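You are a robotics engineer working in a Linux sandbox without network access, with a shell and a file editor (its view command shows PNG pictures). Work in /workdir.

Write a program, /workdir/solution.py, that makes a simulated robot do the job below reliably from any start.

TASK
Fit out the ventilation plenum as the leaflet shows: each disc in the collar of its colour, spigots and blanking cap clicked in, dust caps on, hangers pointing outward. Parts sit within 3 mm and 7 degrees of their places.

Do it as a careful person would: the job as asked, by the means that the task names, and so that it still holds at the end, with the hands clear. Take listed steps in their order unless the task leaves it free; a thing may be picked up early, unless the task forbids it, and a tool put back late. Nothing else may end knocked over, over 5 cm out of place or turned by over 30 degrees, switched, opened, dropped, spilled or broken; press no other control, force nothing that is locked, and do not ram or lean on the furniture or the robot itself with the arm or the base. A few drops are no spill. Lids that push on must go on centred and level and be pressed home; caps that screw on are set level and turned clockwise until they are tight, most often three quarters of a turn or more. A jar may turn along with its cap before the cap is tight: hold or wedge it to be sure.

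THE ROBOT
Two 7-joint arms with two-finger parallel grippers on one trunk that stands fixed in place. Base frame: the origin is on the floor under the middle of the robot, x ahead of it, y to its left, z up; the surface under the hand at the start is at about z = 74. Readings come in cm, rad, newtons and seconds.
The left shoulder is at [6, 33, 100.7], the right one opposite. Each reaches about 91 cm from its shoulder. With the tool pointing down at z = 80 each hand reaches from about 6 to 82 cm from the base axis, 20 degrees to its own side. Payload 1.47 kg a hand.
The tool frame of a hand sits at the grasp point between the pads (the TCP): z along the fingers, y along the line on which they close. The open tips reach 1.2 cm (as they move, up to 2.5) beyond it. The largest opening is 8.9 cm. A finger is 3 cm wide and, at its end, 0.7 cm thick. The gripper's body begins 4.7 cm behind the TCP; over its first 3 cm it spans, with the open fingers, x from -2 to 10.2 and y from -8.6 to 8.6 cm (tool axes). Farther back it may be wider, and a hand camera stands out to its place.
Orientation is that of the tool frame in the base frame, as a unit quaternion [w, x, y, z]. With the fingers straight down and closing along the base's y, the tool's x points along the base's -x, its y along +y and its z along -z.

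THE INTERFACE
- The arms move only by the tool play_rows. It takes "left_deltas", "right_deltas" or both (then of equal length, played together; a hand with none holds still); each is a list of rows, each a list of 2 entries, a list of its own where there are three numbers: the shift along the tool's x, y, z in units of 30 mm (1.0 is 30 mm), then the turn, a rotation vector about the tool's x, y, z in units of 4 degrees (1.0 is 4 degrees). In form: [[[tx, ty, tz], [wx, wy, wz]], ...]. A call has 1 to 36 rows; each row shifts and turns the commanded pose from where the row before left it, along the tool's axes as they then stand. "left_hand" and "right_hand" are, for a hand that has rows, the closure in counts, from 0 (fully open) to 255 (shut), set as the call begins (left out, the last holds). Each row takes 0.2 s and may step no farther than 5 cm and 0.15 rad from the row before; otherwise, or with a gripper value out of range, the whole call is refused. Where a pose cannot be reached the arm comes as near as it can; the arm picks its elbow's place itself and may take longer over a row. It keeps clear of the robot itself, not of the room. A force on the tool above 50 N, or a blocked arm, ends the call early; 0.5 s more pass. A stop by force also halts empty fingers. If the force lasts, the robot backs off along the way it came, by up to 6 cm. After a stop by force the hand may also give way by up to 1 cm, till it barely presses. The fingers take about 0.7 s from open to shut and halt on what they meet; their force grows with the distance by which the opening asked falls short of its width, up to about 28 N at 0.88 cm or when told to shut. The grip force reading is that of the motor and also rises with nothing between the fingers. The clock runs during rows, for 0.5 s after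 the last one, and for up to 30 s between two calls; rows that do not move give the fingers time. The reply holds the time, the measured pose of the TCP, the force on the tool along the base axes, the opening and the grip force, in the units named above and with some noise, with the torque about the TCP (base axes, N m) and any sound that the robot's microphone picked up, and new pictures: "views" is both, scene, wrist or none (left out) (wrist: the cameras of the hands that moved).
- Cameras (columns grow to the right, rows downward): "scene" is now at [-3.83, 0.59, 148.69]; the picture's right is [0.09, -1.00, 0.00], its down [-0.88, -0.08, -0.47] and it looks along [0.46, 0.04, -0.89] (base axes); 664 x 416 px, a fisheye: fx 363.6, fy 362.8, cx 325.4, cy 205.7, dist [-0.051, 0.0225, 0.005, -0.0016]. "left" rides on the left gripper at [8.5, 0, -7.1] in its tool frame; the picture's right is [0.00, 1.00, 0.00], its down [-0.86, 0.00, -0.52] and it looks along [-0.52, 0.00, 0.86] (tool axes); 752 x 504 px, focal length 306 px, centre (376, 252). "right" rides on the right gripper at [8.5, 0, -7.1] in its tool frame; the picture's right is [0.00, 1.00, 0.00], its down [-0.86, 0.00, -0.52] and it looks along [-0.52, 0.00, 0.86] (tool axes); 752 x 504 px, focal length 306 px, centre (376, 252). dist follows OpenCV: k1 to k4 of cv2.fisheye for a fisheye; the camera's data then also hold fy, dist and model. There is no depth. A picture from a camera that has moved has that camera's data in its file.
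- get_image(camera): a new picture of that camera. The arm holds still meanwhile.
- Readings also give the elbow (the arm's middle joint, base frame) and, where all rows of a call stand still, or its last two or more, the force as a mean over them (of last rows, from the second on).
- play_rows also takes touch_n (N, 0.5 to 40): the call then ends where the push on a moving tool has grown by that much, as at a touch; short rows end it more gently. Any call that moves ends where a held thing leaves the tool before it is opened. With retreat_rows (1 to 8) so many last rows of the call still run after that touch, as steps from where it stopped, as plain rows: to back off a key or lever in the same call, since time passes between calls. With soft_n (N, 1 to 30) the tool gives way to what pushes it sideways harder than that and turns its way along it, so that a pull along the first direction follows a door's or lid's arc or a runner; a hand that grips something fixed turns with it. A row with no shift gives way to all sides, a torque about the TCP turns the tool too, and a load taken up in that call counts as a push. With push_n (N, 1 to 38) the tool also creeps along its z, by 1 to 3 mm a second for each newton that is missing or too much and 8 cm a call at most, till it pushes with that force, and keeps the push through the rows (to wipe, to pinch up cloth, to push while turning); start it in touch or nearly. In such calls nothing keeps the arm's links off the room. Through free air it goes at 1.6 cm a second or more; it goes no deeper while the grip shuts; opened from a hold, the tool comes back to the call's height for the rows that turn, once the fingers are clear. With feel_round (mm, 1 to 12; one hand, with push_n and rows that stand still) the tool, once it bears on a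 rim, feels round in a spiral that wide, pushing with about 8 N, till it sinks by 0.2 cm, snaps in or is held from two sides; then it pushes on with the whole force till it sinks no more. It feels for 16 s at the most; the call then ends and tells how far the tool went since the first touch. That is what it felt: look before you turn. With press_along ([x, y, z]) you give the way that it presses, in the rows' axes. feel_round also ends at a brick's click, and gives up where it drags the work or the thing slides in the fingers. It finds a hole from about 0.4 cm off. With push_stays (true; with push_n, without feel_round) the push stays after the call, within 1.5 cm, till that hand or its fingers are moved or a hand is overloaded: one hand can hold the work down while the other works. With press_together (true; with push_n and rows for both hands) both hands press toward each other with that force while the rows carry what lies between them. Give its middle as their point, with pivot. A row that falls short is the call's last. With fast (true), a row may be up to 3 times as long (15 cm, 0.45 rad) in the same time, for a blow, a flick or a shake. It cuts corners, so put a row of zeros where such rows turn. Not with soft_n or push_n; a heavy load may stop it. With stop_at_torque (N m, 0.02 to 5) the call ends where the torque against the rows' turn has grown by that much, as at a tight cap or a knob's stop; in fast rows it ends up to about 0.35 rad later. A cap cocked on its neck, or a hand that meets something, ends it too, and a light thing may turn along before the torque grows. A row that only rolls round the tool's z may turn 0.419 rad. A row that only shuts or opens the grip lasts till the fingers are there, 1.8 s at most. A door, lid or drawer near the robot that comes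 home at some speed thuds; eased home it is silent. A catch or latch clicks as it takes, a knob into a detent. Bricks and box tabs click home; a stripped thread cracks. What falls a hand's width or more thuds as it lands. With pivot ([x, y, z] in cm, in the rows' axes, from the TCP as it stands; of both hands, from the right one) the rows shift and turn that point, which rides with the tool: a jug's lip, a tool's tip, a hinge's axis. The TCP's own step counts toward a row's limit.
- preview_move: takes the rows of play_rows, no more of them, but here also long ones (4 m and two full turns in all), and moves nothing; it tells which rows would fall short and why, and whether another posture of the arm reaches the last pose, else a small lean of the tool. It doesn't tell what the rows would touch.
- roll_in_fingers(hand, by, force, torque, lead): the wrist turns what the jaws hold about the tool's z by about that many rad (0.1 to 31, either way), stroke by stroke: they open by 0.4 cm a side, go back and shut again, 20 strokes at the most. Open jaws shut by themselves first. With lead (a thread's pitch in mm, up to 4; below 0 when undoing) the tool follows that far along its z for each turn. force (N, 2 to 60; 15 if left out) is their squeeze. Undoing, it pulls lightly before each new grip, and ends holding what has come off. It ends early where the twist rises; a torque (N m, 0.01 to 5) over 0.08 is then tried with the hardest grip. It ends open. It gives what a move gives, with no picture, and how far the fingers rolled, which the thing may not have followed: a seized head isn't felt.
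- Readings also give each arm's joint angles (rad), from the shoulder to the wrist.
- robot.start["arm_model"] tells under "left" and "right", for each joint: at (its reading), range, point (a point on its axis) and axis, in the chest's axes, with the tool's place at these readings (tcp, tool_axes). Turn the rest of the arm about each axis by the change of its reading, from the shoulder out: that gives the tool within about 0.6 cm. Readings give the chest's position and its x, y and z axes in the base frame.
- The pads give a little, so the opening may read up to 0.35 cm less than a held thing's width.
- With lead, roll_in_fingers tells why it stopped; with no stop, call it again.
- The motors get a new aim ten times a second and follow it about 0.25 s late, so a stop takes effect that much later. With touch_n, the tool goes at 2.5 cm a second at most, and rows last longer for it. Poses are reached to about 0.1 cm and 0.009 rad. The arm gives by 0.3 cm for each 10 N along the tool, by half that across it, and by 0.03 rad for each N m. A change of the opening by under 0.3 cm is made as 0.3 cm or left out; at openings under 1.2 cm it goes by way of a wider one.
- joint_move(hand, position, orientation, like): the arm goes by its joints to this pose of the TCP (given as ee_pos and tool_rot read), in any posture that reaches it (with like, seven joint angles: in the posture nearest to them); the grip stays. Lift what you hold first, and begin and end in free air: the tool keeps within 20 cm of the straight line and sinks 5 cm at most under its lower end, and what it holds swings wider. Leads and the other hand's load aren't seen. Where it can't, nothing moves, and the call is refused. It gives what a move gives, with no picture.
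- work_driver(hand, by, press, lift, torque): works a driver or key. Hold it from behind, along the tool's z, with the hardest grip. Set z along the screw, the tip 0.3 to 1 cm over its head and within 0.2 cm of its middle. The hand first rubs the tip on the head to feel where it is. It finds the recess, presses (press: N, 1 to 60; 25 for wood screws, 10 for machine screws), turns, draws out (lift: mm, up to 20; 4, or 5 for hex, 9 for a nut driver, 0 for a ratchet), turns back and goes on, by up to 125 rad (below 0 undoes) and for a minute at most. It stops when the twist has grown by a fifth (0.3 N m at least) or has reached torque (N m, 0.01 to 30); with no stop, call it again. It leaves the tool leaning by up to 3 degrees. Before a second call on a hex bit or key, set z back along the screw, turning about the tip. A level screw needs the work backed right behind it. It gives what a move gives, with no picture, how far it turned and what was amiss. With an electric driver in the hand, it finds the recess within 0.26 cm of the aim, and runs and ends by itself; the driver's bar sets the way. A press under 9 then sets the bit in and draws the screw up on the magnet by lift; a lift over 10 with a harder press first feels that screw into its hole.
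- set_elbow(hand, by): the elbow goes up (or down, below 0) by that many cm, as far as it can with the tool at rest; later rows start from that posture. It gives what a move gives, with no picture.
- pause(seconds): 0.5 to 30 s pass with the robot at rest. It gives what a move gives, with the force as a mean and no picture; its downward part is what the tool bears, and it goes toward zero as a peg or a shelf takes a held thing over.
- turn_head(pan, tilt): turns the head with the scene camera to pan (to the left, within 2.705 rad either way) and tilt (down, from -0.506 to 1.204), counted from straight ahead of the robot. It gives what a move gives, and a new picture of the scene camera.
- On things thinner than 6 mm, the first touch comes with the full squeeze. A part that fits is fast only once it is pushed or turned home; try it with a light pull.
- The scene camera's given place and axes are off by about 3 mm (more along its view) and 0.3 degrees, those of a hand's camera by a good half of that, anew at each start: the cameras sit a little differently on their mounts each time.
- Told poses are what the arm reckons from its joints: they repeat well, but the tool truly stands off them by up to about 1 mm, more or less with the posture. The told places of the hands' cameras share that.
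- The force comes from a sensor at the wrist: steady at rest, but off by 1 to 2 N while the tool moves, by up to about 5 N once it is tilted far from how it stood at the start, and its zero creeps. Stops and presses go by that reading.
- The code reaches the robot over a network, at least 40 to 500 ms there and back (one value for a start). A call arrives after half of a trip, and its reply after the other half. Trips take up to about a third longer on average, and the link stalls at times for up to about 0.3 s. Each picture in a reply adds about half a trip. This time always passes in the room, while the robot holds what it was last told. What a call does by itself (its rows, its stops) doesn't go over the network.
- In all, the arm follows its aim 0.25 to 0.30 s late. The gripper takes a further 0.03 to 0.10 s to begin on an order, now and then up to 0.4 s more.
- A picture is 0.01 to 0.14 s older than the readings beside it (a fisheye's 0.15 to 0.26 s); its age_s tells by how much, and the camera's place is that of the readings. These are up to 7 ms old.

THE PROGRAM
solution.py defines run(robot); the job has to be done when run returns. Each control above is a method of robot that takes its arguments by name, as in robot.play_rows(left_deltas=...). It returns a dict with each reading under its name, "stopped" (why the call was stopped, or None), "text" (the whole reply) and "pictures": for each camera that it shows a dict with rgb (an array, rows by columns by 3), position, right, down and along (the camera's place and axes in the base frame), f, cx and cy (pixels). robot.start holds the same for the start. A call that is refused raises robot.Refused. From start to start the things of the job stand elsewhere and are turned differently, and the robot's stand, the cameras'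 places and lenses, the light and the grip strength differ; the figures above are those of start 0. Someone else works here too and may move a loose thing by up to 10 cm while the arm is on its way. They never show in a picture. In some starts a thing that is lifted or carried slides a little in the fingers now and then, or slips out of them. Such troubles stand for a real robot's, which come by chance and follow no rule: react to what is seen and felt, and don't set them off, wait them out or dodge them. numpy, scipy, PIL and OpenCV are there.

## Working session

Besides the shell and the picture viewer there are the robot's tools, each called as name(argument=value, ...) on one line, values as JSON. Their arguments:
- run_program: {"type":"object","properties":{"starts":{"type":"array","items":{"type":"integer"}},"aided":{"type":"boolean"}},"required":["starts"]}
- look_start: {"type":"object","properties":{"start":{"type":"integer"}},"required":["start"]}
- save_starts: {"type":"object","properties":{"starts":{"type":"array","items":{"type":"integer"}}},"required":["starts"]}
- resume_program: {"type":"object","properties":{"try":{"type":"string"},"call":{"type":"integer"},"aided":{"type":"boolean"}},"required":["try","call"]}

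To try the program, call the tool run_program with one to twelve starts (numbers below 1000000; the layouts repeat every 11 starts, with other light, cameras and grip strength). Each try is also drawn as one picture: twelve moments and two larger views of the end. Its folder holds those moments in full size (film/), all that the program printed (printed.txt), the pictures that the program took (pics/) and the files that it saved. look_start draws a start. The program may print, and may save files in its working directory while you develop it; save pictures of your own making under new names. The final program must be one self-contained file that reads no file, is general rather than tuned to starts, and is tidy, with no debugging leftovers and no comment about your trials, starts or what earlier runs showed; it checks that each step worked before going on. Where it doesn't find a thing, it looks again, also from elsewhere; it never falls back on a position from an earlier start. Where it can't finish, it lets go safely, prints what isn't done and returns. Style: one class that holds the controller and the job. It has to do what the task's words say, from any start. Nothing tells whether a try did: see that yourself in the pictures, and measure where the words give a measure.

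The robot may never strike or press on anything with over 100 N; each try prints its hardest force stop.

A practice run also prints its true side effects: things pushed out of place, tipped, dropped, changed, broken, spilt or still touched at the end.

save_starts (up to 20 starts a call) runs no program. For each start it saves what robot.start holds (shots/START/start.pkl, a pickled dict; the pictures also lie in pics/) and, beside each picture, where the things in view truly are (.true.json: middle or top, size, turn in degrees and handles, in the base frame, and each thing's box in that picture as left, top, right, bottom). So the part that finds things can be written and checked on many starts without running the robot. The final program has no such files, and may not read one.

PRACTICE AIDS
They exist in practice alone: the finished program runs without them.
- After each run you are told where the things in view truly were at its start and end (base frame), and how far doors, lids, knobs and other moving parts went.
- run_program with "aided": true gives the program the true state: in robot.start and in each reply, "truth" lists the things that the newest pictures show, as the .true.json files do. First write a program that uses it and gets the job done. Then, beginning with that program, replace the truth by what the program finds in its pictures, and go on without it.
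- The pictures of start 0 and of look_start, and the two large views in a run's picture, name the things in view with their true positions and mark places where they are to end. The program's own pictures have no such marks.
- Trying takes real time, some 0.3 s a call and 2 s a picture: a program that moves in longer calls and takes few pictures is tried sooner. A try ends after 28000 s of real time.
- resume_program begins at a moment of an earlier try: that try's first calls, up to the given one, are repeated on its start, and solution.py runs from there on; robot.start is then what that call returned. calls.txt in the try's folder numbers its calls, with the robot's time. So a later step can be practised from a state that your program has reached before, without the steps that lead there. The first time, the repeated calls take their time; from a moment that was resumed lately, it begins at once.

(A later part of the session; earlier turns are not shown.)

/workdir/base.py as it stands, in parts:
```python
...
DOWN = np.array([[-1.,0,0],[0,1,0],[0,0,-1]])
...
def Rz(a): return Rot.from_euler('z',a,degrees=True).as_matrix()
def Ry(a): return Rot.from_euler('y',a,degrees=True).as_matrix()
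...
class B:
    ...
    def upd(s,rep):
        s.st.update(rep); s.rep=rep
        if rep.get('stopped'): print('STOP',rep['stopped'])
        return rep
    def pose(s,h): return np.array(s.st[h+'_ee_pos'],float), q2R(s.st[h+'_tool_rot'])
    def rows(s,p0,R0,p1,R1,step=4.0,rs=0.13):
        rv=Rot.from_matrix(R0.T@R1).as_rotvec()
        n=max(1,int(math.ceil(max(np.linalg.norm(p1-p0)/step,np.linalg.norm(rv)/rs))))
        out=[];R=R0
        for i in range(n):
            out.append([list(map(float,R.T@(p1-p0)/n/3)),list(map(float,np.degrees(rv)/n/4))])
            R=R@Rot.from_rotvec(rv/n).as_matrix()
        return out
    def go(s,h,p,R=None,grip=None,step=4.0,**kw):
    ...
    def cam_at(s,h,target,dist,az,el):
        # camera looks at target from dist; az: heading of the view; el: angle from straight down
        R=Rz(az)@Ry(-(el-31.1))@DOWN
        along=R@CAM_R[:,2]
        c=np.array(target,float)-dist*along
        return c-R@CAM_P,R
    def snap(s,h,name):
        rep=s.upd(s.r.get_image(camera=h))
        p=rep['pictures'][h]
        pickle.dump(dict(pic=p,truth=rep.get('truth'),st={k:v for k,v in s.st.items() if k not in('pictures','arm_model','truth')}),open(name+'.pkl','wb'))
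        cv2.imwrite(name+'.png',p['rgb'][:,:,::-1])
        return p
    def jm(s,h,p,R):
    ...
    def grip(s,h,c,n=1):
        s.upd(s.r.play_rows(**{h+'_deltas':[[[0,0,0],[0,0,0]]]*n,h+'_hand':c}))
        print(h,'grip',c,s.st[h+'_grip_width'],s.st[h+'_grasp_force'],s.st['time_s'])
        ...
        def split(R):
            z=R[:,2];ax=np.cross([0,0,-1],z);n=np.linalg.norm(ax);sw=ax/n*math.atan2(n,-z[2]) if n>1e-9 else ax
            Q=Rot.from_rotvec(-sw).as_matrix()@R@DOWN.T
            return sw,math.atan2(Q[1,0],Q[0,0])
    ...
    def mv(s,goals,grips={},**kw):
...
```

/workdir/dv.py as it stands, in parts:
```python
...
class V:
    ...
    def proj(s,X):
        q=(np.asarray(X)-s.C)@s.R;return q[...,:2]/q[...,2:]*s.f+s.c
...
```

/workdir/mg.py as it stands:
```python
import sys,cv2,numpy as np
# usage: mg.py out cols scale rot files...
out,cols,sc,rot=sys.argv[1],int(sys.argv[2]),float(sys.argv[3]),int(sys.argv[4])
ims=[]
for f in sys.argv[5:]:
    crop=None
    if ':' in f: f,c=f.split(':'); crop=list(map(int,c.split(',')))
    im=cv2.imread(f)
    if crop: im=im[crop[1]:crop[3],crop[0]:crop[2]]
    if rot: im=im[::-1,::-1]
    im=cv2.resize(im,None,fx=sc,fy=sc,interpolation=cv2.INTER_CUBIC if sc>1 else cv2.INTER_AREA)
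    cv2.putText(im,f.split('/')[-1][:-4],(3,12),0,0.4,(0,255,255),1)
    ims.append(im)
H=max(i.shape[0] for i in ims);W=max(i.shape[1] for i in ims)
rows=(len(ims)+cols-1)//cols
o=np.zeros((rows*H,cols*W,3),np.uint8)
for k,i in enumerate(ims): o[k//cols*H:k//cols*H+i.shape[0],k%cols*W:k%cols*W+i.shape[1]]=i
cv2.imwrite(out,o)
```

View /workdir/v/a.png

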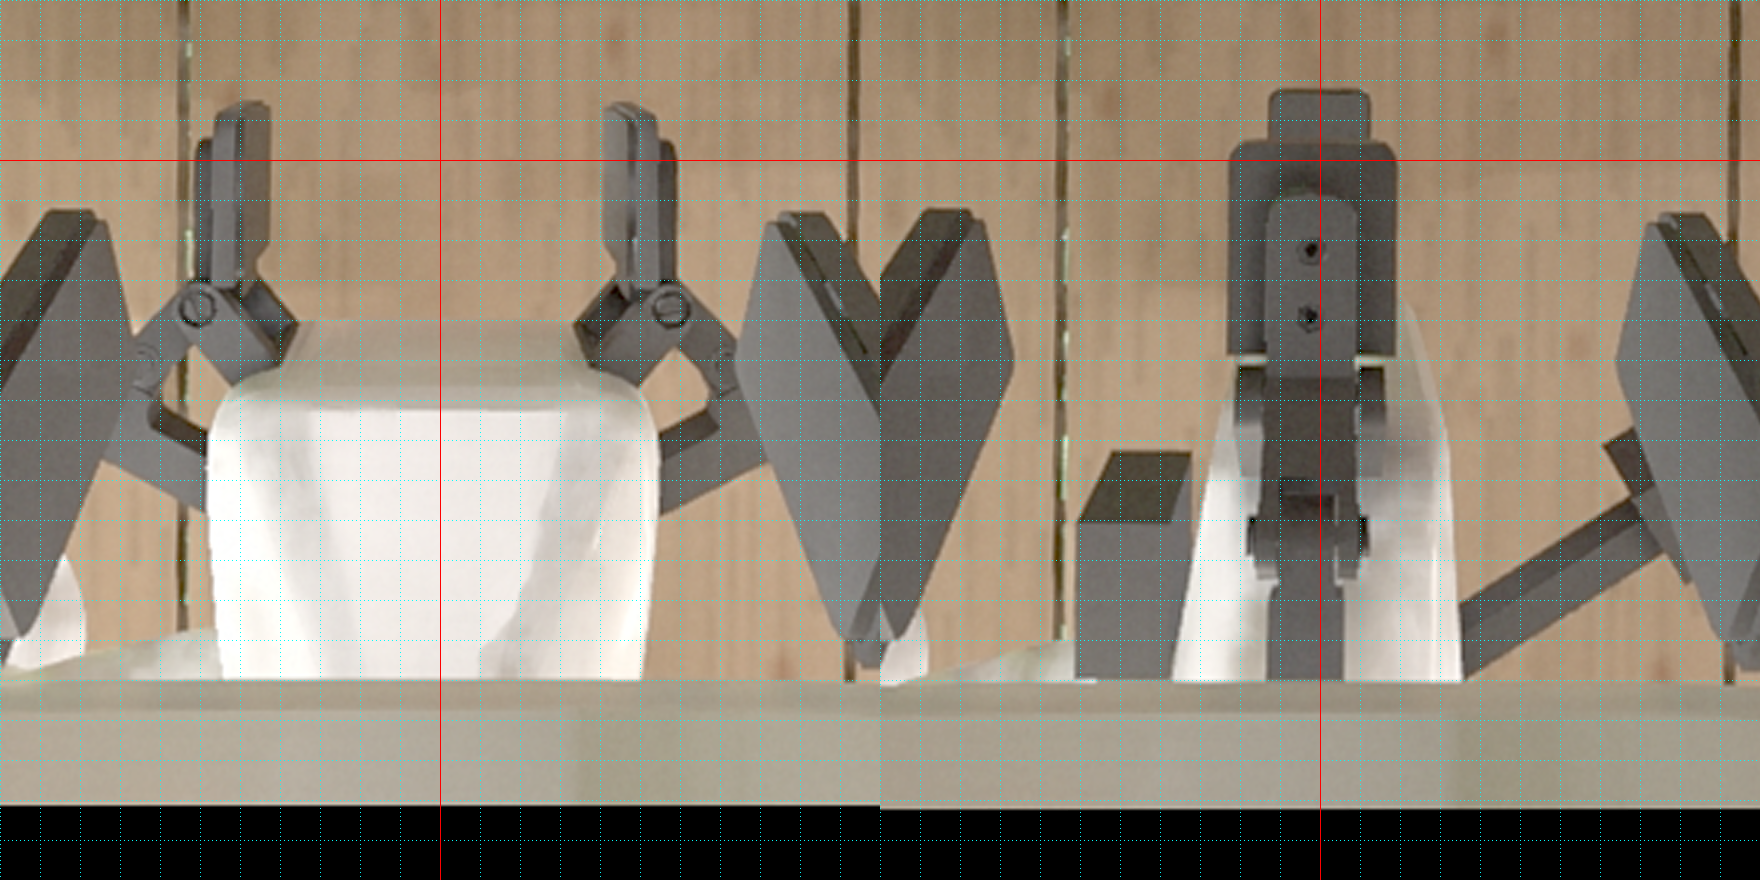

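```bash
cd /workdir && cat > t5.py <<'E'
from dv import *
import glob
from collections import defaultdict
import json
S=defaultdict(list);tabs=[]
PC={0:(42.4,14.2),1:(62,-6),2:(60,2),3:(65,0),4:(48,8),5:(61,8),6:(52,6),7:(44,6),8:(61,-8),9:(59,9),10:(66,-1)}
def feat(rgb):
    l=np.log(rgb.astype(np.float32)+8);return np.stack([l.mean(-1),l[...,0]-l[...,2],l[...,1]-(l[...,0]+l[...,2])/2],-1)
def samp(v,F,X):
    u=v.proj(X);ok=(u[:,0]>0)&(u[:,0]<751)&(u[:,1]>0)&(u[:,1]<290);u=u[ok].round().astype(int);return F[u[:,1],u[:,0]]
for k in range(11):
    for f in sorted(glob.glob(f'runs/005_start{k}/s_*.pkl')):
        v=V(f);F=feat(cv2.GaussianBlur(v.rgb,(0,0),.8))
        g=np.stack(np.meshgrid(np.arange(-20,22),np.arange(-55,55),[74]),-1).reshape(-1,3)+[*PC[k],0]
        t=np.median(samp(v,F,g),0);tabs.append(t)
        S['table']+=list((samp(v,F,g[abs(g[:,1]-PC[k][1])>17])-t)[::40])
        a=np.arange(24)*np.pi/12
        for T in v.D['truth']:
            n=T['name'];c=np.array(T['centre'])
            r,z={'d':(2.2,74.4),'c':(2.2,75.5),'s':(2.68,79.4),'h':(1.2,76)}['d' if 'disc' in n else 'c' if 'cap' in n else 's' if 'spigot' in n else 'h']
            s=samp(v,F,np.c_[c[0]+r*np.cos(a),c[1]+r*np.sin(a),z+0*a])
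            if len(s)>20:S[n].append(np.median(s,0)-t)
        s=samp(v,F,np.array([[9+i,-26+j,74.8] for i in(-1,0,1) for j in(-1,0,1)])+[*PC[k],0])
        if len(s)>8:S['wood'].append(np.median(s,0)-t)
print('table abs',np.percentile(tabs,[0,10,50,90,100],axis=0).round(2).T.tolist())
im=np.full((800,1000,3),255,np.uint8)
for n,a in S.items():
    a=np.array(a);print(n[:14].ljust(15),len(a),np.percentile(a,[2,10,50,90,98],axis=0).round(2).T.tolist())
E
python t5.py | sed 's/0000000[0-9]*//g; s/9999999[0-9]*/9/g' | python -c "
import sys,re
for l in sys.stdin: print(re.sub(r'-?\d+\.\d+',lambda m:'%.2f'%float(m.group()),l),end='')"
```

```text
table abs [[4.33, 4.41, 4.55, 4.72, 4.86], [0.19, 0.23, 0.28, 0.36, 0.38], [-0.03, -0.01, 0.01, 0.02, 0.02]]
table           1715 [[-0.58, -0.23, 0.02, 0.19, 0.44], [-0.28, -0.04, 0.01, 0.09, 0.87], [-0.42, -0.01, -0.00, 0.02, 0.10]]
yellow restric  34 [[-0.28, -0.02, 0.16, 0.30, 0.37], [0.69, 0.83, 1.11, 1.50, 1.62], [0.24, 0.34, 0.49, 0.67, 0.73]]
purple restric  18 [[-0.07, -0.04, 0.02, 0.10, 0.16], [-0.58, -0.57, -0.54, -0.52, -0.51], [-0.69, -0.67, -0.58, -0.54, -0.52]]
red dust cap    59 [[-0.47, -0.38, -0.20, -0.04, 0.09], [0.64, 0.69, 0.89, 1.08, 1.14], [-0.59, -0.57, -0.50, -0.41, -0.40]]
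hanger bracket  61 [[-0.17, -0.03, 0.51, 0.79, 0.87], [-0.32, -0.27, -0.24, -0.09, -0.02], [-0.02, -0.01, 0.01, 0.01, 0.02]]
duct spigot     64 [[-0.24, 0.05, 0.50, 0.65, 0.69], [-0.27, -0.26, -0.24, -0.17, -0.03], [-0.00, 0.00, 0.01, 0.01, 0.01]]
black blanking  13 [[-0.93, -0.86, -0.58, -0.36, -0.31], [-0.28, -0.28, -0.24, -0.21, -0.19], [-0.02, -0.01, -0.01, 0.00, 0.00]]
orange restric  24 [[-0.23, -0.15, -0.02, 0.18, 0.24], [0.68, 0.94, 1.16, 1.46, 1.59], [-0.05, -0.02, 0.04, 0.14, 0.21]]
wood            42 [[-0.27, -0.16, 0.09, 0.28, 0.39], [-0.06, 0.01, 0.27, 0.31, 0.33], [0.00, 0.01, 0.06, 0.07, 0.07]]
green restrict  17 [[-0.34, -0.33, -0.16, 0.05, 0.08], [-0.39, -0.38, -0.33, -0.30, -0.26], [0.55, 0.57, 0.64, 0.74, 0.75]]
blue restricto  23 [[-0.32, -0.29, -0.08, 0.03, 0.05], [-1.35, -1.32, -1.19, -0.89, -0.73], [-0.13, -0.13, -0.12, -0.10, -0.08]]
```

```bash
cd /workdir && python mg.py v/a.png 3 1.6 1 runs/003_start0/leaf{0,1,2,3,4,5}.png:190,40,560,330
```

```text
(no output)
```

View /workdir/v/a.png

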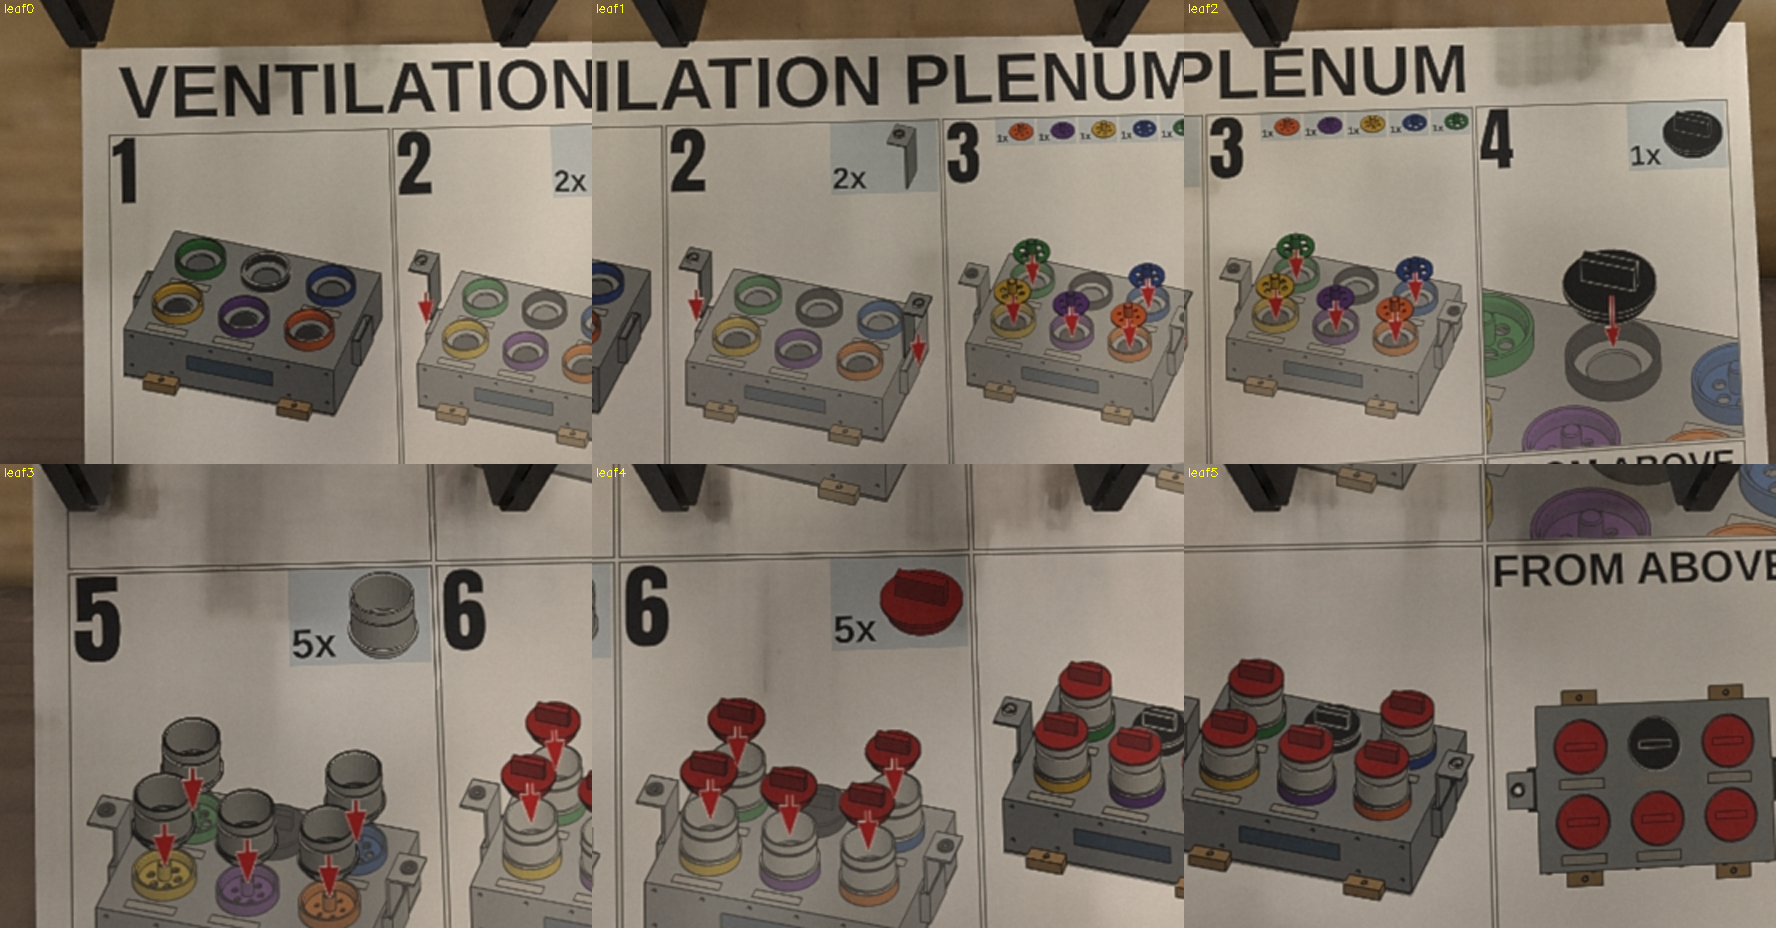

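```bash
cd /workdir && cat > e1.py <<'E'
Y=lambda a:Rz(a)@DOWN
def run(robot):
    b=B(robot);Z=[[0,0,0],[0,0,0]]
    Rp=Rz(-.37);o=np.array([42.564,14.163,74]);W=lambda p:np.array(p,float)@Rp.T+o
    col=lambda i,j,z:W((.345+i*4.14,j*8.48,z))
    cnt=lambda w:int(np.clip((8.88-w)/.035,0,255))
    tip=lambda w:math.sqrt(30.25-(w/2-.9)**2)-2.99
    def show(h,tag):
        print('>>',tag,np.round(b.pose(h)[0],2),b.st[h+'_contact_force'],b.st[h+'_grip_width'],b.st['time_s'],'|',b.rep.get('stopped'),'|',[l for l in b.rep['text'].split('\n') if not l.startswith(('left_','right_','time_s','chest','head'))],[k for k in b.rep if not k.startswith(('left_','right_'))] if tag=='touch0' else '')
    def down(h,d,tag,**kw):
        p,R=b.pose(h);b.upd(robot.play_rows(**{h+'_deltas':b.rows(p,R,p-[0,0,d],R,.4)},**kw));show(h,tag)
    def push(h,f,tag,n=5,**kw):
        R=b.pose(h)[1];b.upd(robot.play_rows(**{h+'_deltas':[Z]*n},push_n=f,press_along=list(map(float,-R[2])),**kw));show(h,tag)
    def pick(h,p,R,w):
        p=np.array(p,float)
        b.mv({h:(np.r_[p[:2],97],R)},{h:cnt(w)},fast=True);b.go(h,p,R);b.grip(h,255);b.go(h,np.r_[p[:2],97])
    def over(h,p,R,name):
        b.mv({h:(np.r_[p[:2],97],R)},fast=True);b.go(h,p,R);b.go(h,p,R);b.snap(h,name+'_over')
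    def leave(h,w,name):
        b.grip(h,cnt(w));show(h,'open');p,R=b.pose(h);b.go(h,p+[0,0,8]);b.snap(h,name+'_done');b.go(h,np.r_[p[:2],100])
    h='left';b.jm(h,(45,25,105),Y(180))
    b.jm('right',(45,-30,108),Y(180))
    pick(h,(57.7,14.7,77.25),Y(90),3);over(h,col(-1,1,3.25+3+7.5),Y(180),'disc');down(h,3.6,'touch0',touch_n=3);push(h,4,'p4');leave(h,2.2,'disc')
    pick(h,(47.4,46.0,78.15),Y(170),3);over(h,col(1,0,4.15+8.9+1),Y(90),'black');down(h,3,'touch',touch_n=3)
    for f in(6,12,20,30,38):push(h,f,f'p{f}')
    leave(h,2.2,'black')
    pick(h,(48.4,35.0,78.8),Y(180),7);over(h,col(-1,1,4.8+8.9+1),Y(180),'spig');down(h,3,'touch',touch_n=3)
    for f in(6,12,20,30,38):push(h,f,f'p{f}')
    leave(h,6.6,'spig')
    pick(h,(32.5,50.8,78.25),Y(140),3);over(h,col(-1,1,4.25+13.2+1),Y(90),'cap');down(h,3,'touch',touch_n=3)
    for f in(6,12,20,30):push(h,f,f'p{f}')
    leave(h,2.2,'cap')
    pick(h,(59.0,27.3,78.8),Y(270),7);over(h,col(1,1,4.8+8.9+1)+[.35,0,0],Y(180),'spig2');down(h,3,'touch',touch_n=3)
    push(h,30,'feel',feel_round=5);push(h,38,'p38')
    leave(h,6.6,'spig2')
    b.mv({h:((40,40,108),Y(180))},fast=True)
    h='right';RH=Rz(-66)@Ry(71.3);pH=np.array([66.6,-22.2,74.15])-RH@[1.5,0,-4.25]
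    f=math.radians(45);z=np.array([math.sin(f),0,-math.cos(f)]);x=np.array([-math.cos(f),0,-math.sin(f)]);G=np.c_[x,np.cross(z,x),z];g=np.array([.6,0,-1.2])-z*1.2
    pick(h,pH+RH@g,RH@G,5.8)
    RT=Rp@Rz(90);pT=W((0,13.83,6.6+8.5+1))
    b.mv({h:(np.r_[(pT+RT@g)[:2],99],RT@G)},fast=True);b.go(h,pT+RT@g,RT@G);b.go(h,pT+RT@g,RT@G);b.snap(h,'hang_over')
    down(h,6,'touch',touch_n=3)
    for f in(6,12):push(h,f,f'p{f}')
    b.snap(h,'hang_in')
    leave(h,5.5,'hang')
    b.mv({h:((40,-30,108),Y(180))},fast=True)
    b.mv({'left':b.cam_at('left',W((0,9,10)),25,180+60,45)},fast=True);b.snap('left','end1')
E
cat kin.py base.py e1.py > solution.py
```

```text
(no output)
```

run_program(starts=[0], aided=true)

```text
start 0: the program ran to its end; ended at 172 s after 104 calls; force stops 1, the hardest at 50 N; side effects: none; picture: runs/006_start0/film.png
truly, at the start (base frame, cm): green restrictor disc middle [40.9, -5.2, 75.1], turned -78.0 degrees; red dust cap middle [31.7, -7.2, 75.6], turned 161.0 degrees; blue restrictor disc middle [23.7, 16.4, 75.1], turned 45.0 degrees; red dust cap middle [47.5, -29.0, 75.6], turned -21.0 degrees; yellow restrictor disc middle [57.7, 14.7, 75.1], turned -1.0 degrees; red dust cap middle [32.5, 50.8, 75.6], turned -40.0 degrees; purple restrictor disc middle [67.6, 52.6, 75.1], turned -26.0 degrees; red dust cap middle [47.8, 60.8, 75.6], turned -32.0 degrees; orange restrictor disc middle [58.0, -28.5, 75.1], turned 143.0 degrees; red dust cap middle [28.1, 3.9, 75.6], turned 5.0 degrees; hanger bracket middle [66.6, -22.2, 74.2], turned -66.0 degrees; hanger bracket middle [58.6, 4.4, 74.2], turned 86.0 degrees; duct spigot middle [65.2, 41.2, 76.7], turned 56.0 degrees; black blanking cap middle [47.4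, 46.0, 75.6], turned -10.0 degrees; duct spigot middle [59.0, 27.3, 76.7], turned 5.0 degrees; duct spigot middle [48.4, 35.0, 76.7], turned -93.0 degrees
truly, at the end (base frame, cm): green restrictor disc middle [40.9, -5.2, 75.1], turned -78.0 degrees; red dust cap middle [31.7, -7.2, 75.6], turned 161.0 degrees; blue restrictor disc middle [23.7, 16.4, 75.1], turned 45.0 degrees; red dust cap middle [47.5, -29.0, 75.6], turned -21.0 degrees; red dust cap middle [38.8, 22.5, 87.8], turned -90.0 degrees; red dust cap middle [47.8, 60.8, 75.6], turned -32.0 degrees; orange restrictor disc middle [58.0, -28.5, 75.1], turned 143.0 degrees; red dust cap middle [28.1, 3.9, 75.6], turned 5.0 degrees; hanger bracket middle [42.5, 29.5, 81.2], turned 90.0 degrees; hanger bracket middle [58.6, 4.4, 74.2], turned 86.0 degrees; duct spigot middle [65.2, 41.2, 76.7], turned 56.0 degrees; black blanking cap middle [47.0, 14.0, 83.5], turned -90.0 degrees; duct spigot middle [47.0, 22.5, 84.6], turned -78.0 degrees; duct spigot middle [38.8, 22.5, 84.6], turned -92.0 degrees; duct spigot middle [34.0, -20.3, 76.7], turned -18.0 degrees; duct spigot middle [36.6, -32.4, 76.7], turned -170.0 degrees
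25.06  97.  ] err [-0.   -0.05  0.05] 0.15 w 5.8 q [-0.07  0.76  0.08  0.98  0.36  1.61 -2.02] t 146.3
right go [ 67.87 -25.06  77.06] err [ 0.02  0.04 -0.03] 0.11 F [0.0, -0.2, -0.1] w 5.8 q [-0.08  0.92  0.1   1.26  0.36  1.18 -2.18] t 148.2
right grip 255 4.0 27.5 150.1
right go [ 67.87 -25.06  97.  ] err [ 0.06 -0.04 -0.21] 0.32 F [0.7, -0.9, -1.3] w 4.0 q [-0.08  0.76  0.09  0.98  0.35  1.6  -2.02] t 151.8
right mv 12 [42.65 27.74 99.  ] err [0.1  0.12 0.29] 0.39 w 4.0 q [0.93 0.44 0.04 1.64 0.86 0.53 1.9 ] t 155.1
right go [42.65 27.74 89.75] err [ 0.1  -0.04  0.05] 0.26 F [0.8, -0.2, -0.6] w 4.0 q [0.87 0.58 0.14 1.68 1.04 0.39 1.65] t 156.4
right go [42.65 27.74 89.75] err [-0.02 -0.07 -0.04] 0.54 F [0.8, -0.3, -0.7] w 4.0 q [0.86 0.58 0.14 1.68 1.03 0.41 1.66] t 157.3
STOP stopped in row 6 (right hand): the force on the tool changed by as much as was asked; the commanded pose now lies on the row's line, as far along as the tool got
>> touch [42.6  27.71 88.03] [0.7, -0.1, 0.5] 4.0 159.5 | stopped in row 6 (right hand): the force on the tool changed by as much as was asked; the commanded pose now lies on the row's line, as far along as the tool got | ["right joints allow a turn about the tool's z of: [1.396, -6.109]", 'stops so far: 1, the hardest at 50 N', "stopped in row 6 (right hand): the force on the tool changed by as much as was asked; the commanded pose now lies on the row's line, as far along as the tool got"] 
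>> p6 [42.58 27.7  87.98] [0.1, -1.3, 5.9] 4.0 161.2 | None | ["right joints allow a turn about the tool's z of: [1.571, -6.109]", 'stops so far: 1, the hardest at 50 N'] 
>> p12 [42.59 27.7  87.94] [-1.1, -2.6, 10.8] 4.0 163.0 | None | ["right joints allow a turn about the tool's z of: [1.571, -6.109]", 'stops so far: 1, the hardest at 50 N'] 
right grip 96 5.57 0.1 165.4
>> open [42.59 27.67 87.96] [0.8, -0.2, 0.8] 5.57 165.4 | None | ["right joints allow a turn about the tool's z of: [1.396, -6.109]", 'stops so far: 1, the hardest at 50 N'] 
right go [42.59 27.67 95.96] err [-0.15 -0.1  -0.96] 0.72 F [0.7, -0.2, -0.1] w 5.57 q [0.9  0.49 0.09 1.68 0.93 0.48 1.8 ] t 166.6
right go [ 42.59  27.67 100.  ] err [0.07 0.02 0.04] 0.16 F [0.9, 0.3, 0.3] w 5.57 q [0.92 0.43 0.04 1.63 0.83 0.56 1.92] t 168.0
right mv 7 [ 40 -30 108] err [-0.13  0.    0.01] 0.62 w 5.57 q [ 0.62 -0.53 -0.4   2.16 -0.19  1.46  0.29] t 170.1
left mv 4 [46.49 29.86 96.82] err [-0.05 -0.14  0.  ] 0.38 w 6.65 q [ 0.1  -0.11 -0.13  2.15  0.2   1.24  0.95] t 171.7
```

```bash
cd /workdir && grep -v '^STOP' runs/006_start0/printed.txt | grep -E '^>>|grip' | sed "s/\"[a-z]* joints allow[^\"]*\"//; s/'stops so far[^']*'//; s/stopped in row \([0-9]*\) ([a-z]* hand): the force on the tool changed by as much as was asked; the commanded pose now lies on the row's line, as far along as the tool got/TOUCH\1/g" | cut -c1-420; grep -E 'err' runs/006_start0/printed.txt | head -14 | cut -c1-200; python mg.py v/a.png 4 0.62 0 runs/006_start0/{disc,black,spig,cap,spig2,hang}_{over,done}.png
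```

```text
left grip 255 1.24 27.7 12.6
>> touch0 [38.86 22.62 86.02] [0.0, 0.0, 0.2] 1.24 20.8 | TOUCH6 | [, , "TOUCH6"] ['stopped', 'text', 'time_s', "left joints allow a turn about the tool's z of", 'chest position', 'chest axes', 'head pan, tilt', 'stops so far', 'stopped in row 6 (left hand)', 'truth', 'pictures']
>> p4 [38.81 22.64 85.2 ] [-0.1, -0.1, 0.0] 1.24 22.5 | None | [, ] 
left grip 190 2.32 0.1 23.8
>> open [38.81 22.64 85.21] [-0.2, 0.0, 0.1] 2.32 23.8 | None | [, ] 
left grip 255 0.81 28.1 32.4
>> touch [47.07 14.13 86.09] [-0.6, 0.0, 0.5] 0.81 42.1 | TOUCH7 | [, , "TOUCH7"] 
>> p6 [47.08 14.12 86.07] [-2.5, 0.8, 6.3] 0.81 43.8 | None | [, ] 
>> p12 [47.1  14.11 86.06] [-5.1, 2.2, 12.2] 0.81 45.7 | None | [, ] 
>> p20 [47.11 14.1  86.04] [-9.1, 4.3, 20.3] 0.81 47.5 | None | [, ] 
>> p30 [47.02 14.13 85.95] [-14.1, 6.7, 30.7] 0.81 49.2 | None | [, 'heard: snap', ] 
>> p38 [47.02 14.13 85.95] [-17.8, 8.5, 38.4] 0.81 50.9 | None | [, ] 
left grip 190 2.28 0.1 52.9
>> open [47.01 14.14 85.94] [0.0, 0.1, 0.3] 2.28 52.9 | None | [, ] 
left grip 255 5.59 27.8 60.8
>> touch [38.74 22.58 86.83] [0.0, -0.1, 1.4] 5.59 69.9 | TOUCH7 | [, , "TOUCH7"] 
>> p6 [38.76 22.56 86.81] [-1.8, 0.3, 5.3] 5.59 71.6 | None | [, ] 
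>> p12 [38.77 22.54 86.8 ] [-4.4, 1.1, 11.5] 5.59 73.3 | None | [, ] 
>> p20 [38.71 22.51 86.68] [-9.4, 2.8, 18.9] 5.59 75.1 | None | [, 'heard: snap', ] 
>> p30 [39.06 22.53 85.63] [-4.5, 3.8, 20.6] 5.59 76.8 | None | [, ] 
>> p38 [39.11 22.53 85.42] [-12.2, 4.2, 37.9] 5.59 78.6 | None | [, ] 
left grip 65 6.6 0.0 80.5
>> open [39.11 22.53 85.42] [0.1, 0.0, 0.3] 6.6 80.5 | None | [, ] 
left grip 255 0.81 28.4 89.5
>> touch [38.79 22.61 91.09] [0.1, 0.0, 0.2] 0.81 98.9 | TOUCH6 | [, , "TOUCH6"] 
>> p6 [38.82 22.58 90.21] [-2.5, 0.6, 6.8] 0.81 100.6 | None | [, ] 
>> p12 [38.83 22.59 90.21] [-5.0, -0.8, 11.4] 0.81 102.4 | None | [, ] 
>> p20 [38.83 22.58 90.21] [-9.0, 0.9, 20.0] 0.81 104.1 | None | [, ] 
>> p30 [38.83 22.58 90.21] [-14.1, 2.9, 30.7] 0.81 105.9 | None | [, ] 
left grip 190 2.28 0.0 107.8
>> open [38.83 22.58 90.2 ] [0.2, -0.2, 0.2] 2.28 107.8 | None | [, ] 
left grip 255 5.57 27.9 116.5
>> touch [47.5  22.64 87.69] [0.1, 0.1, 0.5] 5.57 124.4 | TOUCH5 | [, , "TOUCH5"] 
>> feel [46.9  22.49 86.2 ] [0.1, -0.3, 1.8] 5.52 136.1 | stopped in row 5 (left hand): it sank and bears again, or is held from two sides; the commanded pose is now the measured one | [, 'the left tool went since the first touch: [-0.65, -0.13, -1.46]', , 'stopped in row 5 (left hand): it sank and bears again, or is held from two sides; the commanded pose is now the measured one'] 
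>> p38 [47.09 22.52 85.43] [-12.8, 5.3, 33.9] 5.47 137.8 | None | [, 'heard: snap', ] 
left grip 65 6.6 0.0 139.8
>> open [47.09 22.52 85.43] [0.2, 0.1, 0.5] 6.6 139.8 | None | [, ] 
right grip 255 4.0 27.5 150.1
>> touch [42.6  27.71 88.03] [0.7, -0.1, 0.5] 4.0 159.5 | TOUCH6 | [, , "TOUCH6"] 
>> p6 [42.58 27.7  87.98] [0.1, -1.3, 5.9] 4.0 161.2 | None | [, ] 
>> p12 [42.59 27.7  87.94] [-1.1, -2.6, 10.8] 4.0 163.0 | None | [, ] 
right grip 96 5.57 0.1 165.4
>> open [42.59 27.67 87.96] [0.8, -0.2, 0.8] 5.57 165.4 | None | [, ] 
left jm [ 45.  25. 105.] err [ 0.02  0.01 -0.03] 0.28 F [0.0, 0.0, 0.1] q [ 0.2  -0.27  0.    2.09  0.    1.33  0.2 ] [ 0.21 -0.28 -0.01  2.09 -0.    1.33  0.21] t 4.0
right jm [ 45. -30. 108.] err [ 0.01 -0.05 -0.02] 0.16 F [0.3, -0.2, 0.3] q [ 0.08 -0.3   0.    2.02  0.    1.42  0.08] [ 0.08 -0.3  -0.    2.02 -0.    1.42  0.08] t 7.7
left mv 5 [57.7 14.7 97. ] err [-0.07 -0.06  0.02] 0.49 w 2.97 q [ 0.3   0.26  0.05  1.7  -0.01  1.19 -1.22] t 9.5
left go [57.7  14.7  77.25] err [-0.09 -0.03  0.18] 0.52 F [0.3, 0.3, 2.3] w 2.99 q [ 0.29  0.53  0.05  1.91 -0.04  0.71 -1.2 ] t 11.5
left go [57.7 14.7 97. ] err [-0.05  0.02  0.07] 0.18 F [0.2, -0.1, -0.4] w 1.24 q [ 0.27  0.27  0.08  1.69 -0.02  1.2  -1.21] t 14.3
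left mv 5 [38.82 22.67 97.  ] err [ 0.04 -0.01 -0.1 ] 0.43 w 1.24 q [ 0.2  -0.43  0.09  2.45  0.05  1.12  0.26] t 16.2
left go [38.82 22.67 87.75] err [0.02 0.04 0.08] 0.26 F [0.4, 0.0, 0.3] w 1.24 q [ 0.2  -0.3   0.1   2.62  0.04  0.82  0.27] t 17.6
left go [38.82 22.67 87.75] err [ 0.02 -0.05 -0.05] 0.16 F [-0.2, -0.2, 0.1] w 1.24 q [ 0.2  -0.29  0.1   2.62  0.04  0.81  0.27] t 18.5
left go [38.81 22.64 93.21] err [ 0.06 -0.01  0.06] 0.26 F [-0.7, 0.2, 0.1] w 2.32 q [ 0.2  -0.39  0.1   2.53  0.04  1.    0.27] t 25.0
left go [ 38.81  22.64 100.  ] err [ 0.04 -0.03 -0.08] 0.16 F [0.3, 0.2, -0.3] w 2.32 q [ 0.2  -0.45  0.09  2.38  0.04  1.21  0.27] t 26.4
left mv 3 [47.4 46.  97. ] err [ 0.12 -0.16  0.15] 0.42 w 2.99 q [ 0.01 -0.12 -0.3   2.15 -0.04  1.1  -0.44] t 28.5
left go [47.4  46.   78.15] err [-0.1   0.05 -0.04] 0.33 F [-0.1, 0.0, 0.4] w 2.99 q [-0.02  0.23 -0.28  2.38  0.12  0.55 -0.56] t 31.1
left go [47.4 46.  97. ] err [-0.06  0.09 -0.02] 0.26 F [-0.1, -0.3, -0.5] w 0.81 q [ 0.   -0.12 -0.29  2.16 -0.04  1.1  -0.44] t 34.1
left mv 5 [47.05 14.13 97.  ] err [-0.04  0.05  0.1 ] 0.18 w 0.81 q [ 0.39 -0.06  0.04  2.1   0.    1.1  -1.14] t 36.6
```

View /workdir/v/a.png

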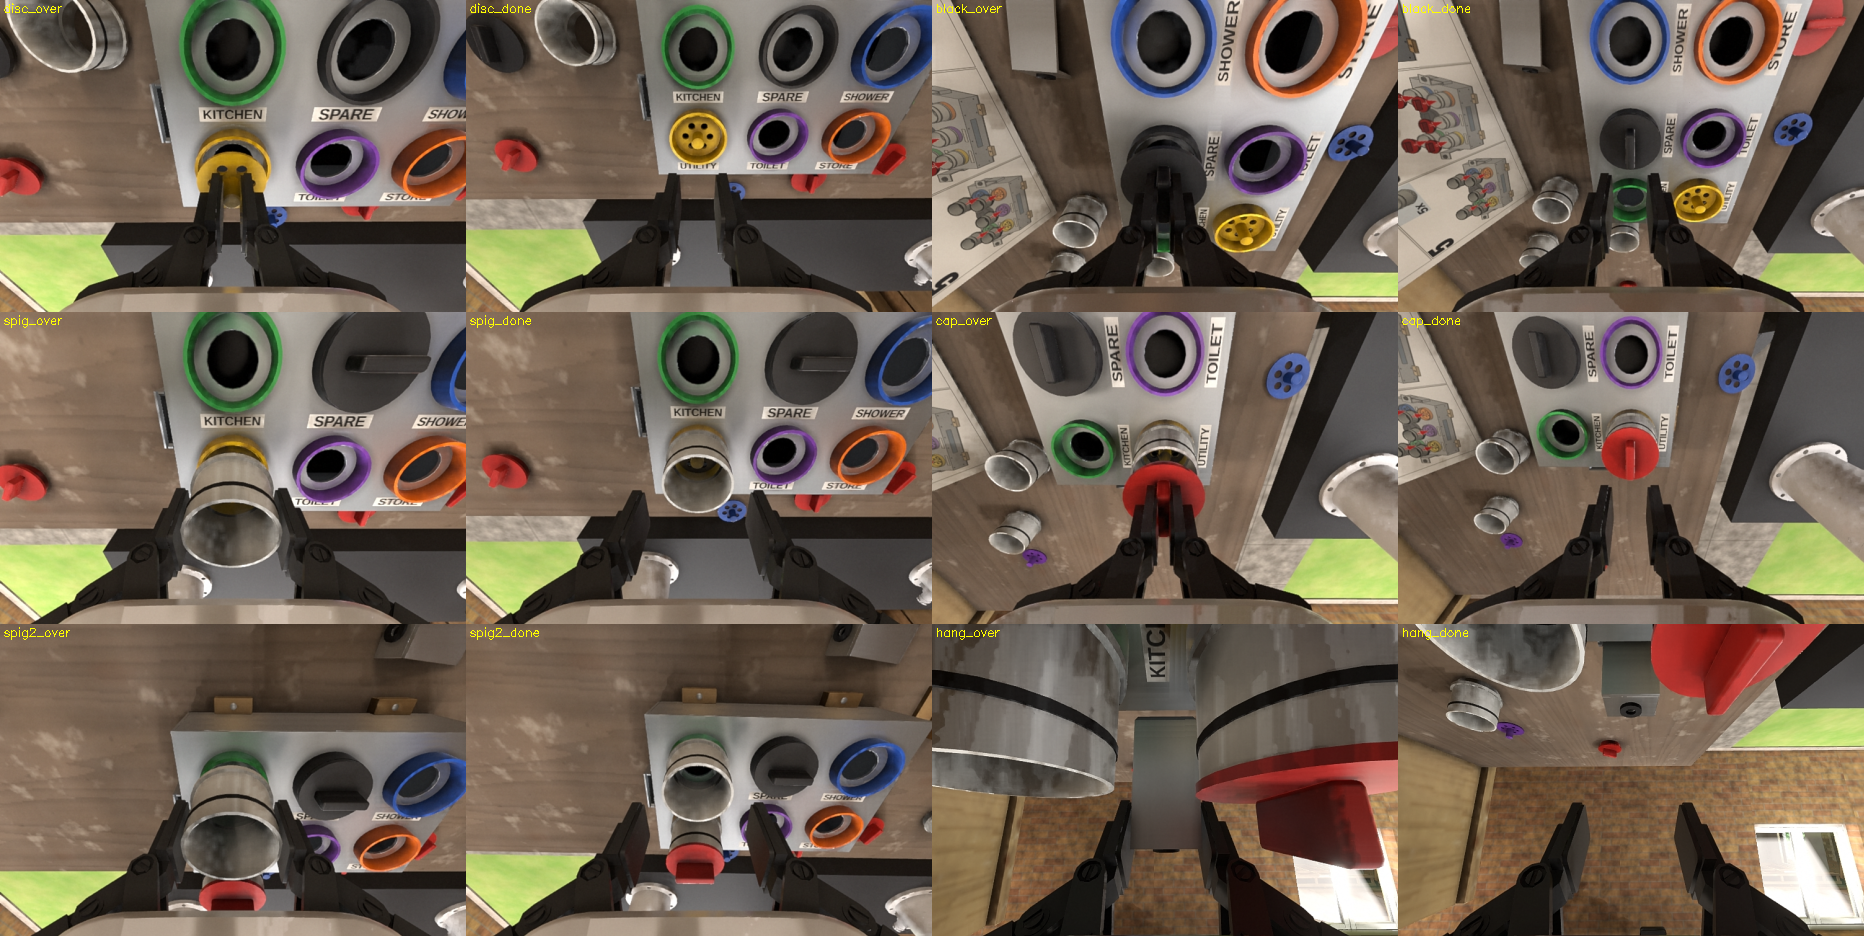

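```bash
cd /workdir && grep -n -E "stops so far: 1|STOP" runs/006_start0/printed.txt | head -8 | cut -c1-330; sed -n 1,400p runs/006_start0/printed.txt | grep -n -B3 -A1 "stops so far: 1" | head -8 | cut -c1-400; sed -n 1,12p runs/006_start0/calls.txt | cut -c1-200
```

```text
4:STOP stopped in row 5 (left hand): the force on the tool passed its limit at 50 N (the readings are from after the stop); the commanded pose is now the measured one
11:STOP stopped in row 6 (left hand): the force on the tool changed by as much as was asked; the commanded pose now lies on the row's line, as far along as the tool got
12:>> touch0 [38.86 22.62 86.02] [0.0, 0.0, 0.2] 1.24 20.8 | stopped in row 6 (left hand): the force on the tool changed by as much as was asked; the commanded pose now lies on the row's line, as far along as the tool got | ["left joints allow a turn about the tool's z of: [3.491, -3.491]", 'stops so far: 1, the hardest at 50 N'
13:>> p4 [38.81 22.64 85.2 ] [-0.1, -0.1, 0.0] 1.24 22.5 | None | ["left joints allow a turn about the tool's z of: [3.491, -3.491]", 'stops so far: 1, the hardest at 50 N'] 
15:>> open [38.81 22.64 85.21] [-0.2, 0.0, 0.1] 2.32 23.8 | None | ["left joints allow a turn about the tool's z of: [3.491, -3.491]", 'stops so far: 1, the hardest at 50 N'] 
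25:STOP stopped in row 7 (left hand): the force on the tool changed by as much as was asked; the commanded pose now lies on the row's line, as far along as the tool got
26:>> touch [47.07 14.13 86.09] [-0.6, 0.0, 0.5] 0.81 42.1 | stopped in row 7 (left hand): the force on the tool changed by as much as was asked; the commanded pose now lies on the row's line, as far along as the tool got | ["left joints allow a turn about the tool's z of: [1.92, -4.189]", 'stops so far: 1, the hardest at 50 N',
27:>> p6 [47.08 14.12 86.07] [-2.5, 0.8, 6.3] 0.81 43.8 | None | ["left joints allow a turn about the tool's z of: [1.92, -4.189]", 'stops so far: 1, the hardest at 50 N'] 
9-left go [38.82 22.67 87.75] err [0.02 0.04 0.08] 0.26 F [0.4, 0.0, 0.3] w 1.24 q [ 0.2  -0.3   0.1   2.62  0.04  0.82  0.27] t 17.6
10-left go [38.82 22.67 87.75] err [ 0.02 -0.05 -0.05] 0.16 F [-0.2, -0.2, 0.1] w 1.24 q [ 0.2  -0.29  0.1   2.62  0.04  0.81  0.27] t 18.5
11-STOP stopped in row 6 (left hand): the force on the tool changed by as much as was asked; the commanded pose now lies on the row's line, as far along as the tool got
12:>> touch0 [38.86 22.62 86.02] [0.0, 0.0, 0.2] 1.24 20.8 | stopped in row 6 (left hand): the force on the tool changed by as much as was asked; the commanded pose now lies on the row's line, as far along as the tool got | ["left joints allow a turn about the tool's z of: [3.491, -3.491]", 'stops so far: 1, the hardest at 50 N', "stopped in row 6 (left hand): the force on the tool changed by as m
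13:>> p4 [38.81 22.64 85.2 ] [-0.1, -0.1, 0.0] 1.24 22.5 | None | ["left joints allow a turn about the tool's z of: [3.491, -3.491]", 'stops so far: 1, the hardest at 50 N'] 
14-left grip 190 2.32 0.1 23.8
15:>> open [38.81 22.64 85.21] [-0.2, 0.0, 0.1] 2.32 23.8 | None | ["left joints allow a turn about the tool's z of: [3.491, -3.491]", 'stops so far: 1, the hardest at 50 N'] 
16-left go [38.81 22.64 93.21] err [ 0.06 -0.01  0.06] 0.26 F [-0.7, 0.2, 0.1] w 2.32 q [ 0.2  -0.39  0.1   2.53  0.04  1.    0.27] t 25.0
1 4.0 s joint_move
2 7.7 s joint_move
3 9.5 s play_rows
4 11.5 s play_rows
5 12.6 s play_rows
6 14.3 s play_rows
7 16.2 s play_rows
8 17.6 s play_rows
9 18.5 s play_rows
10 18.7 s get_image
11 20.8 s play_rows
12 22.5 s play_rows
```

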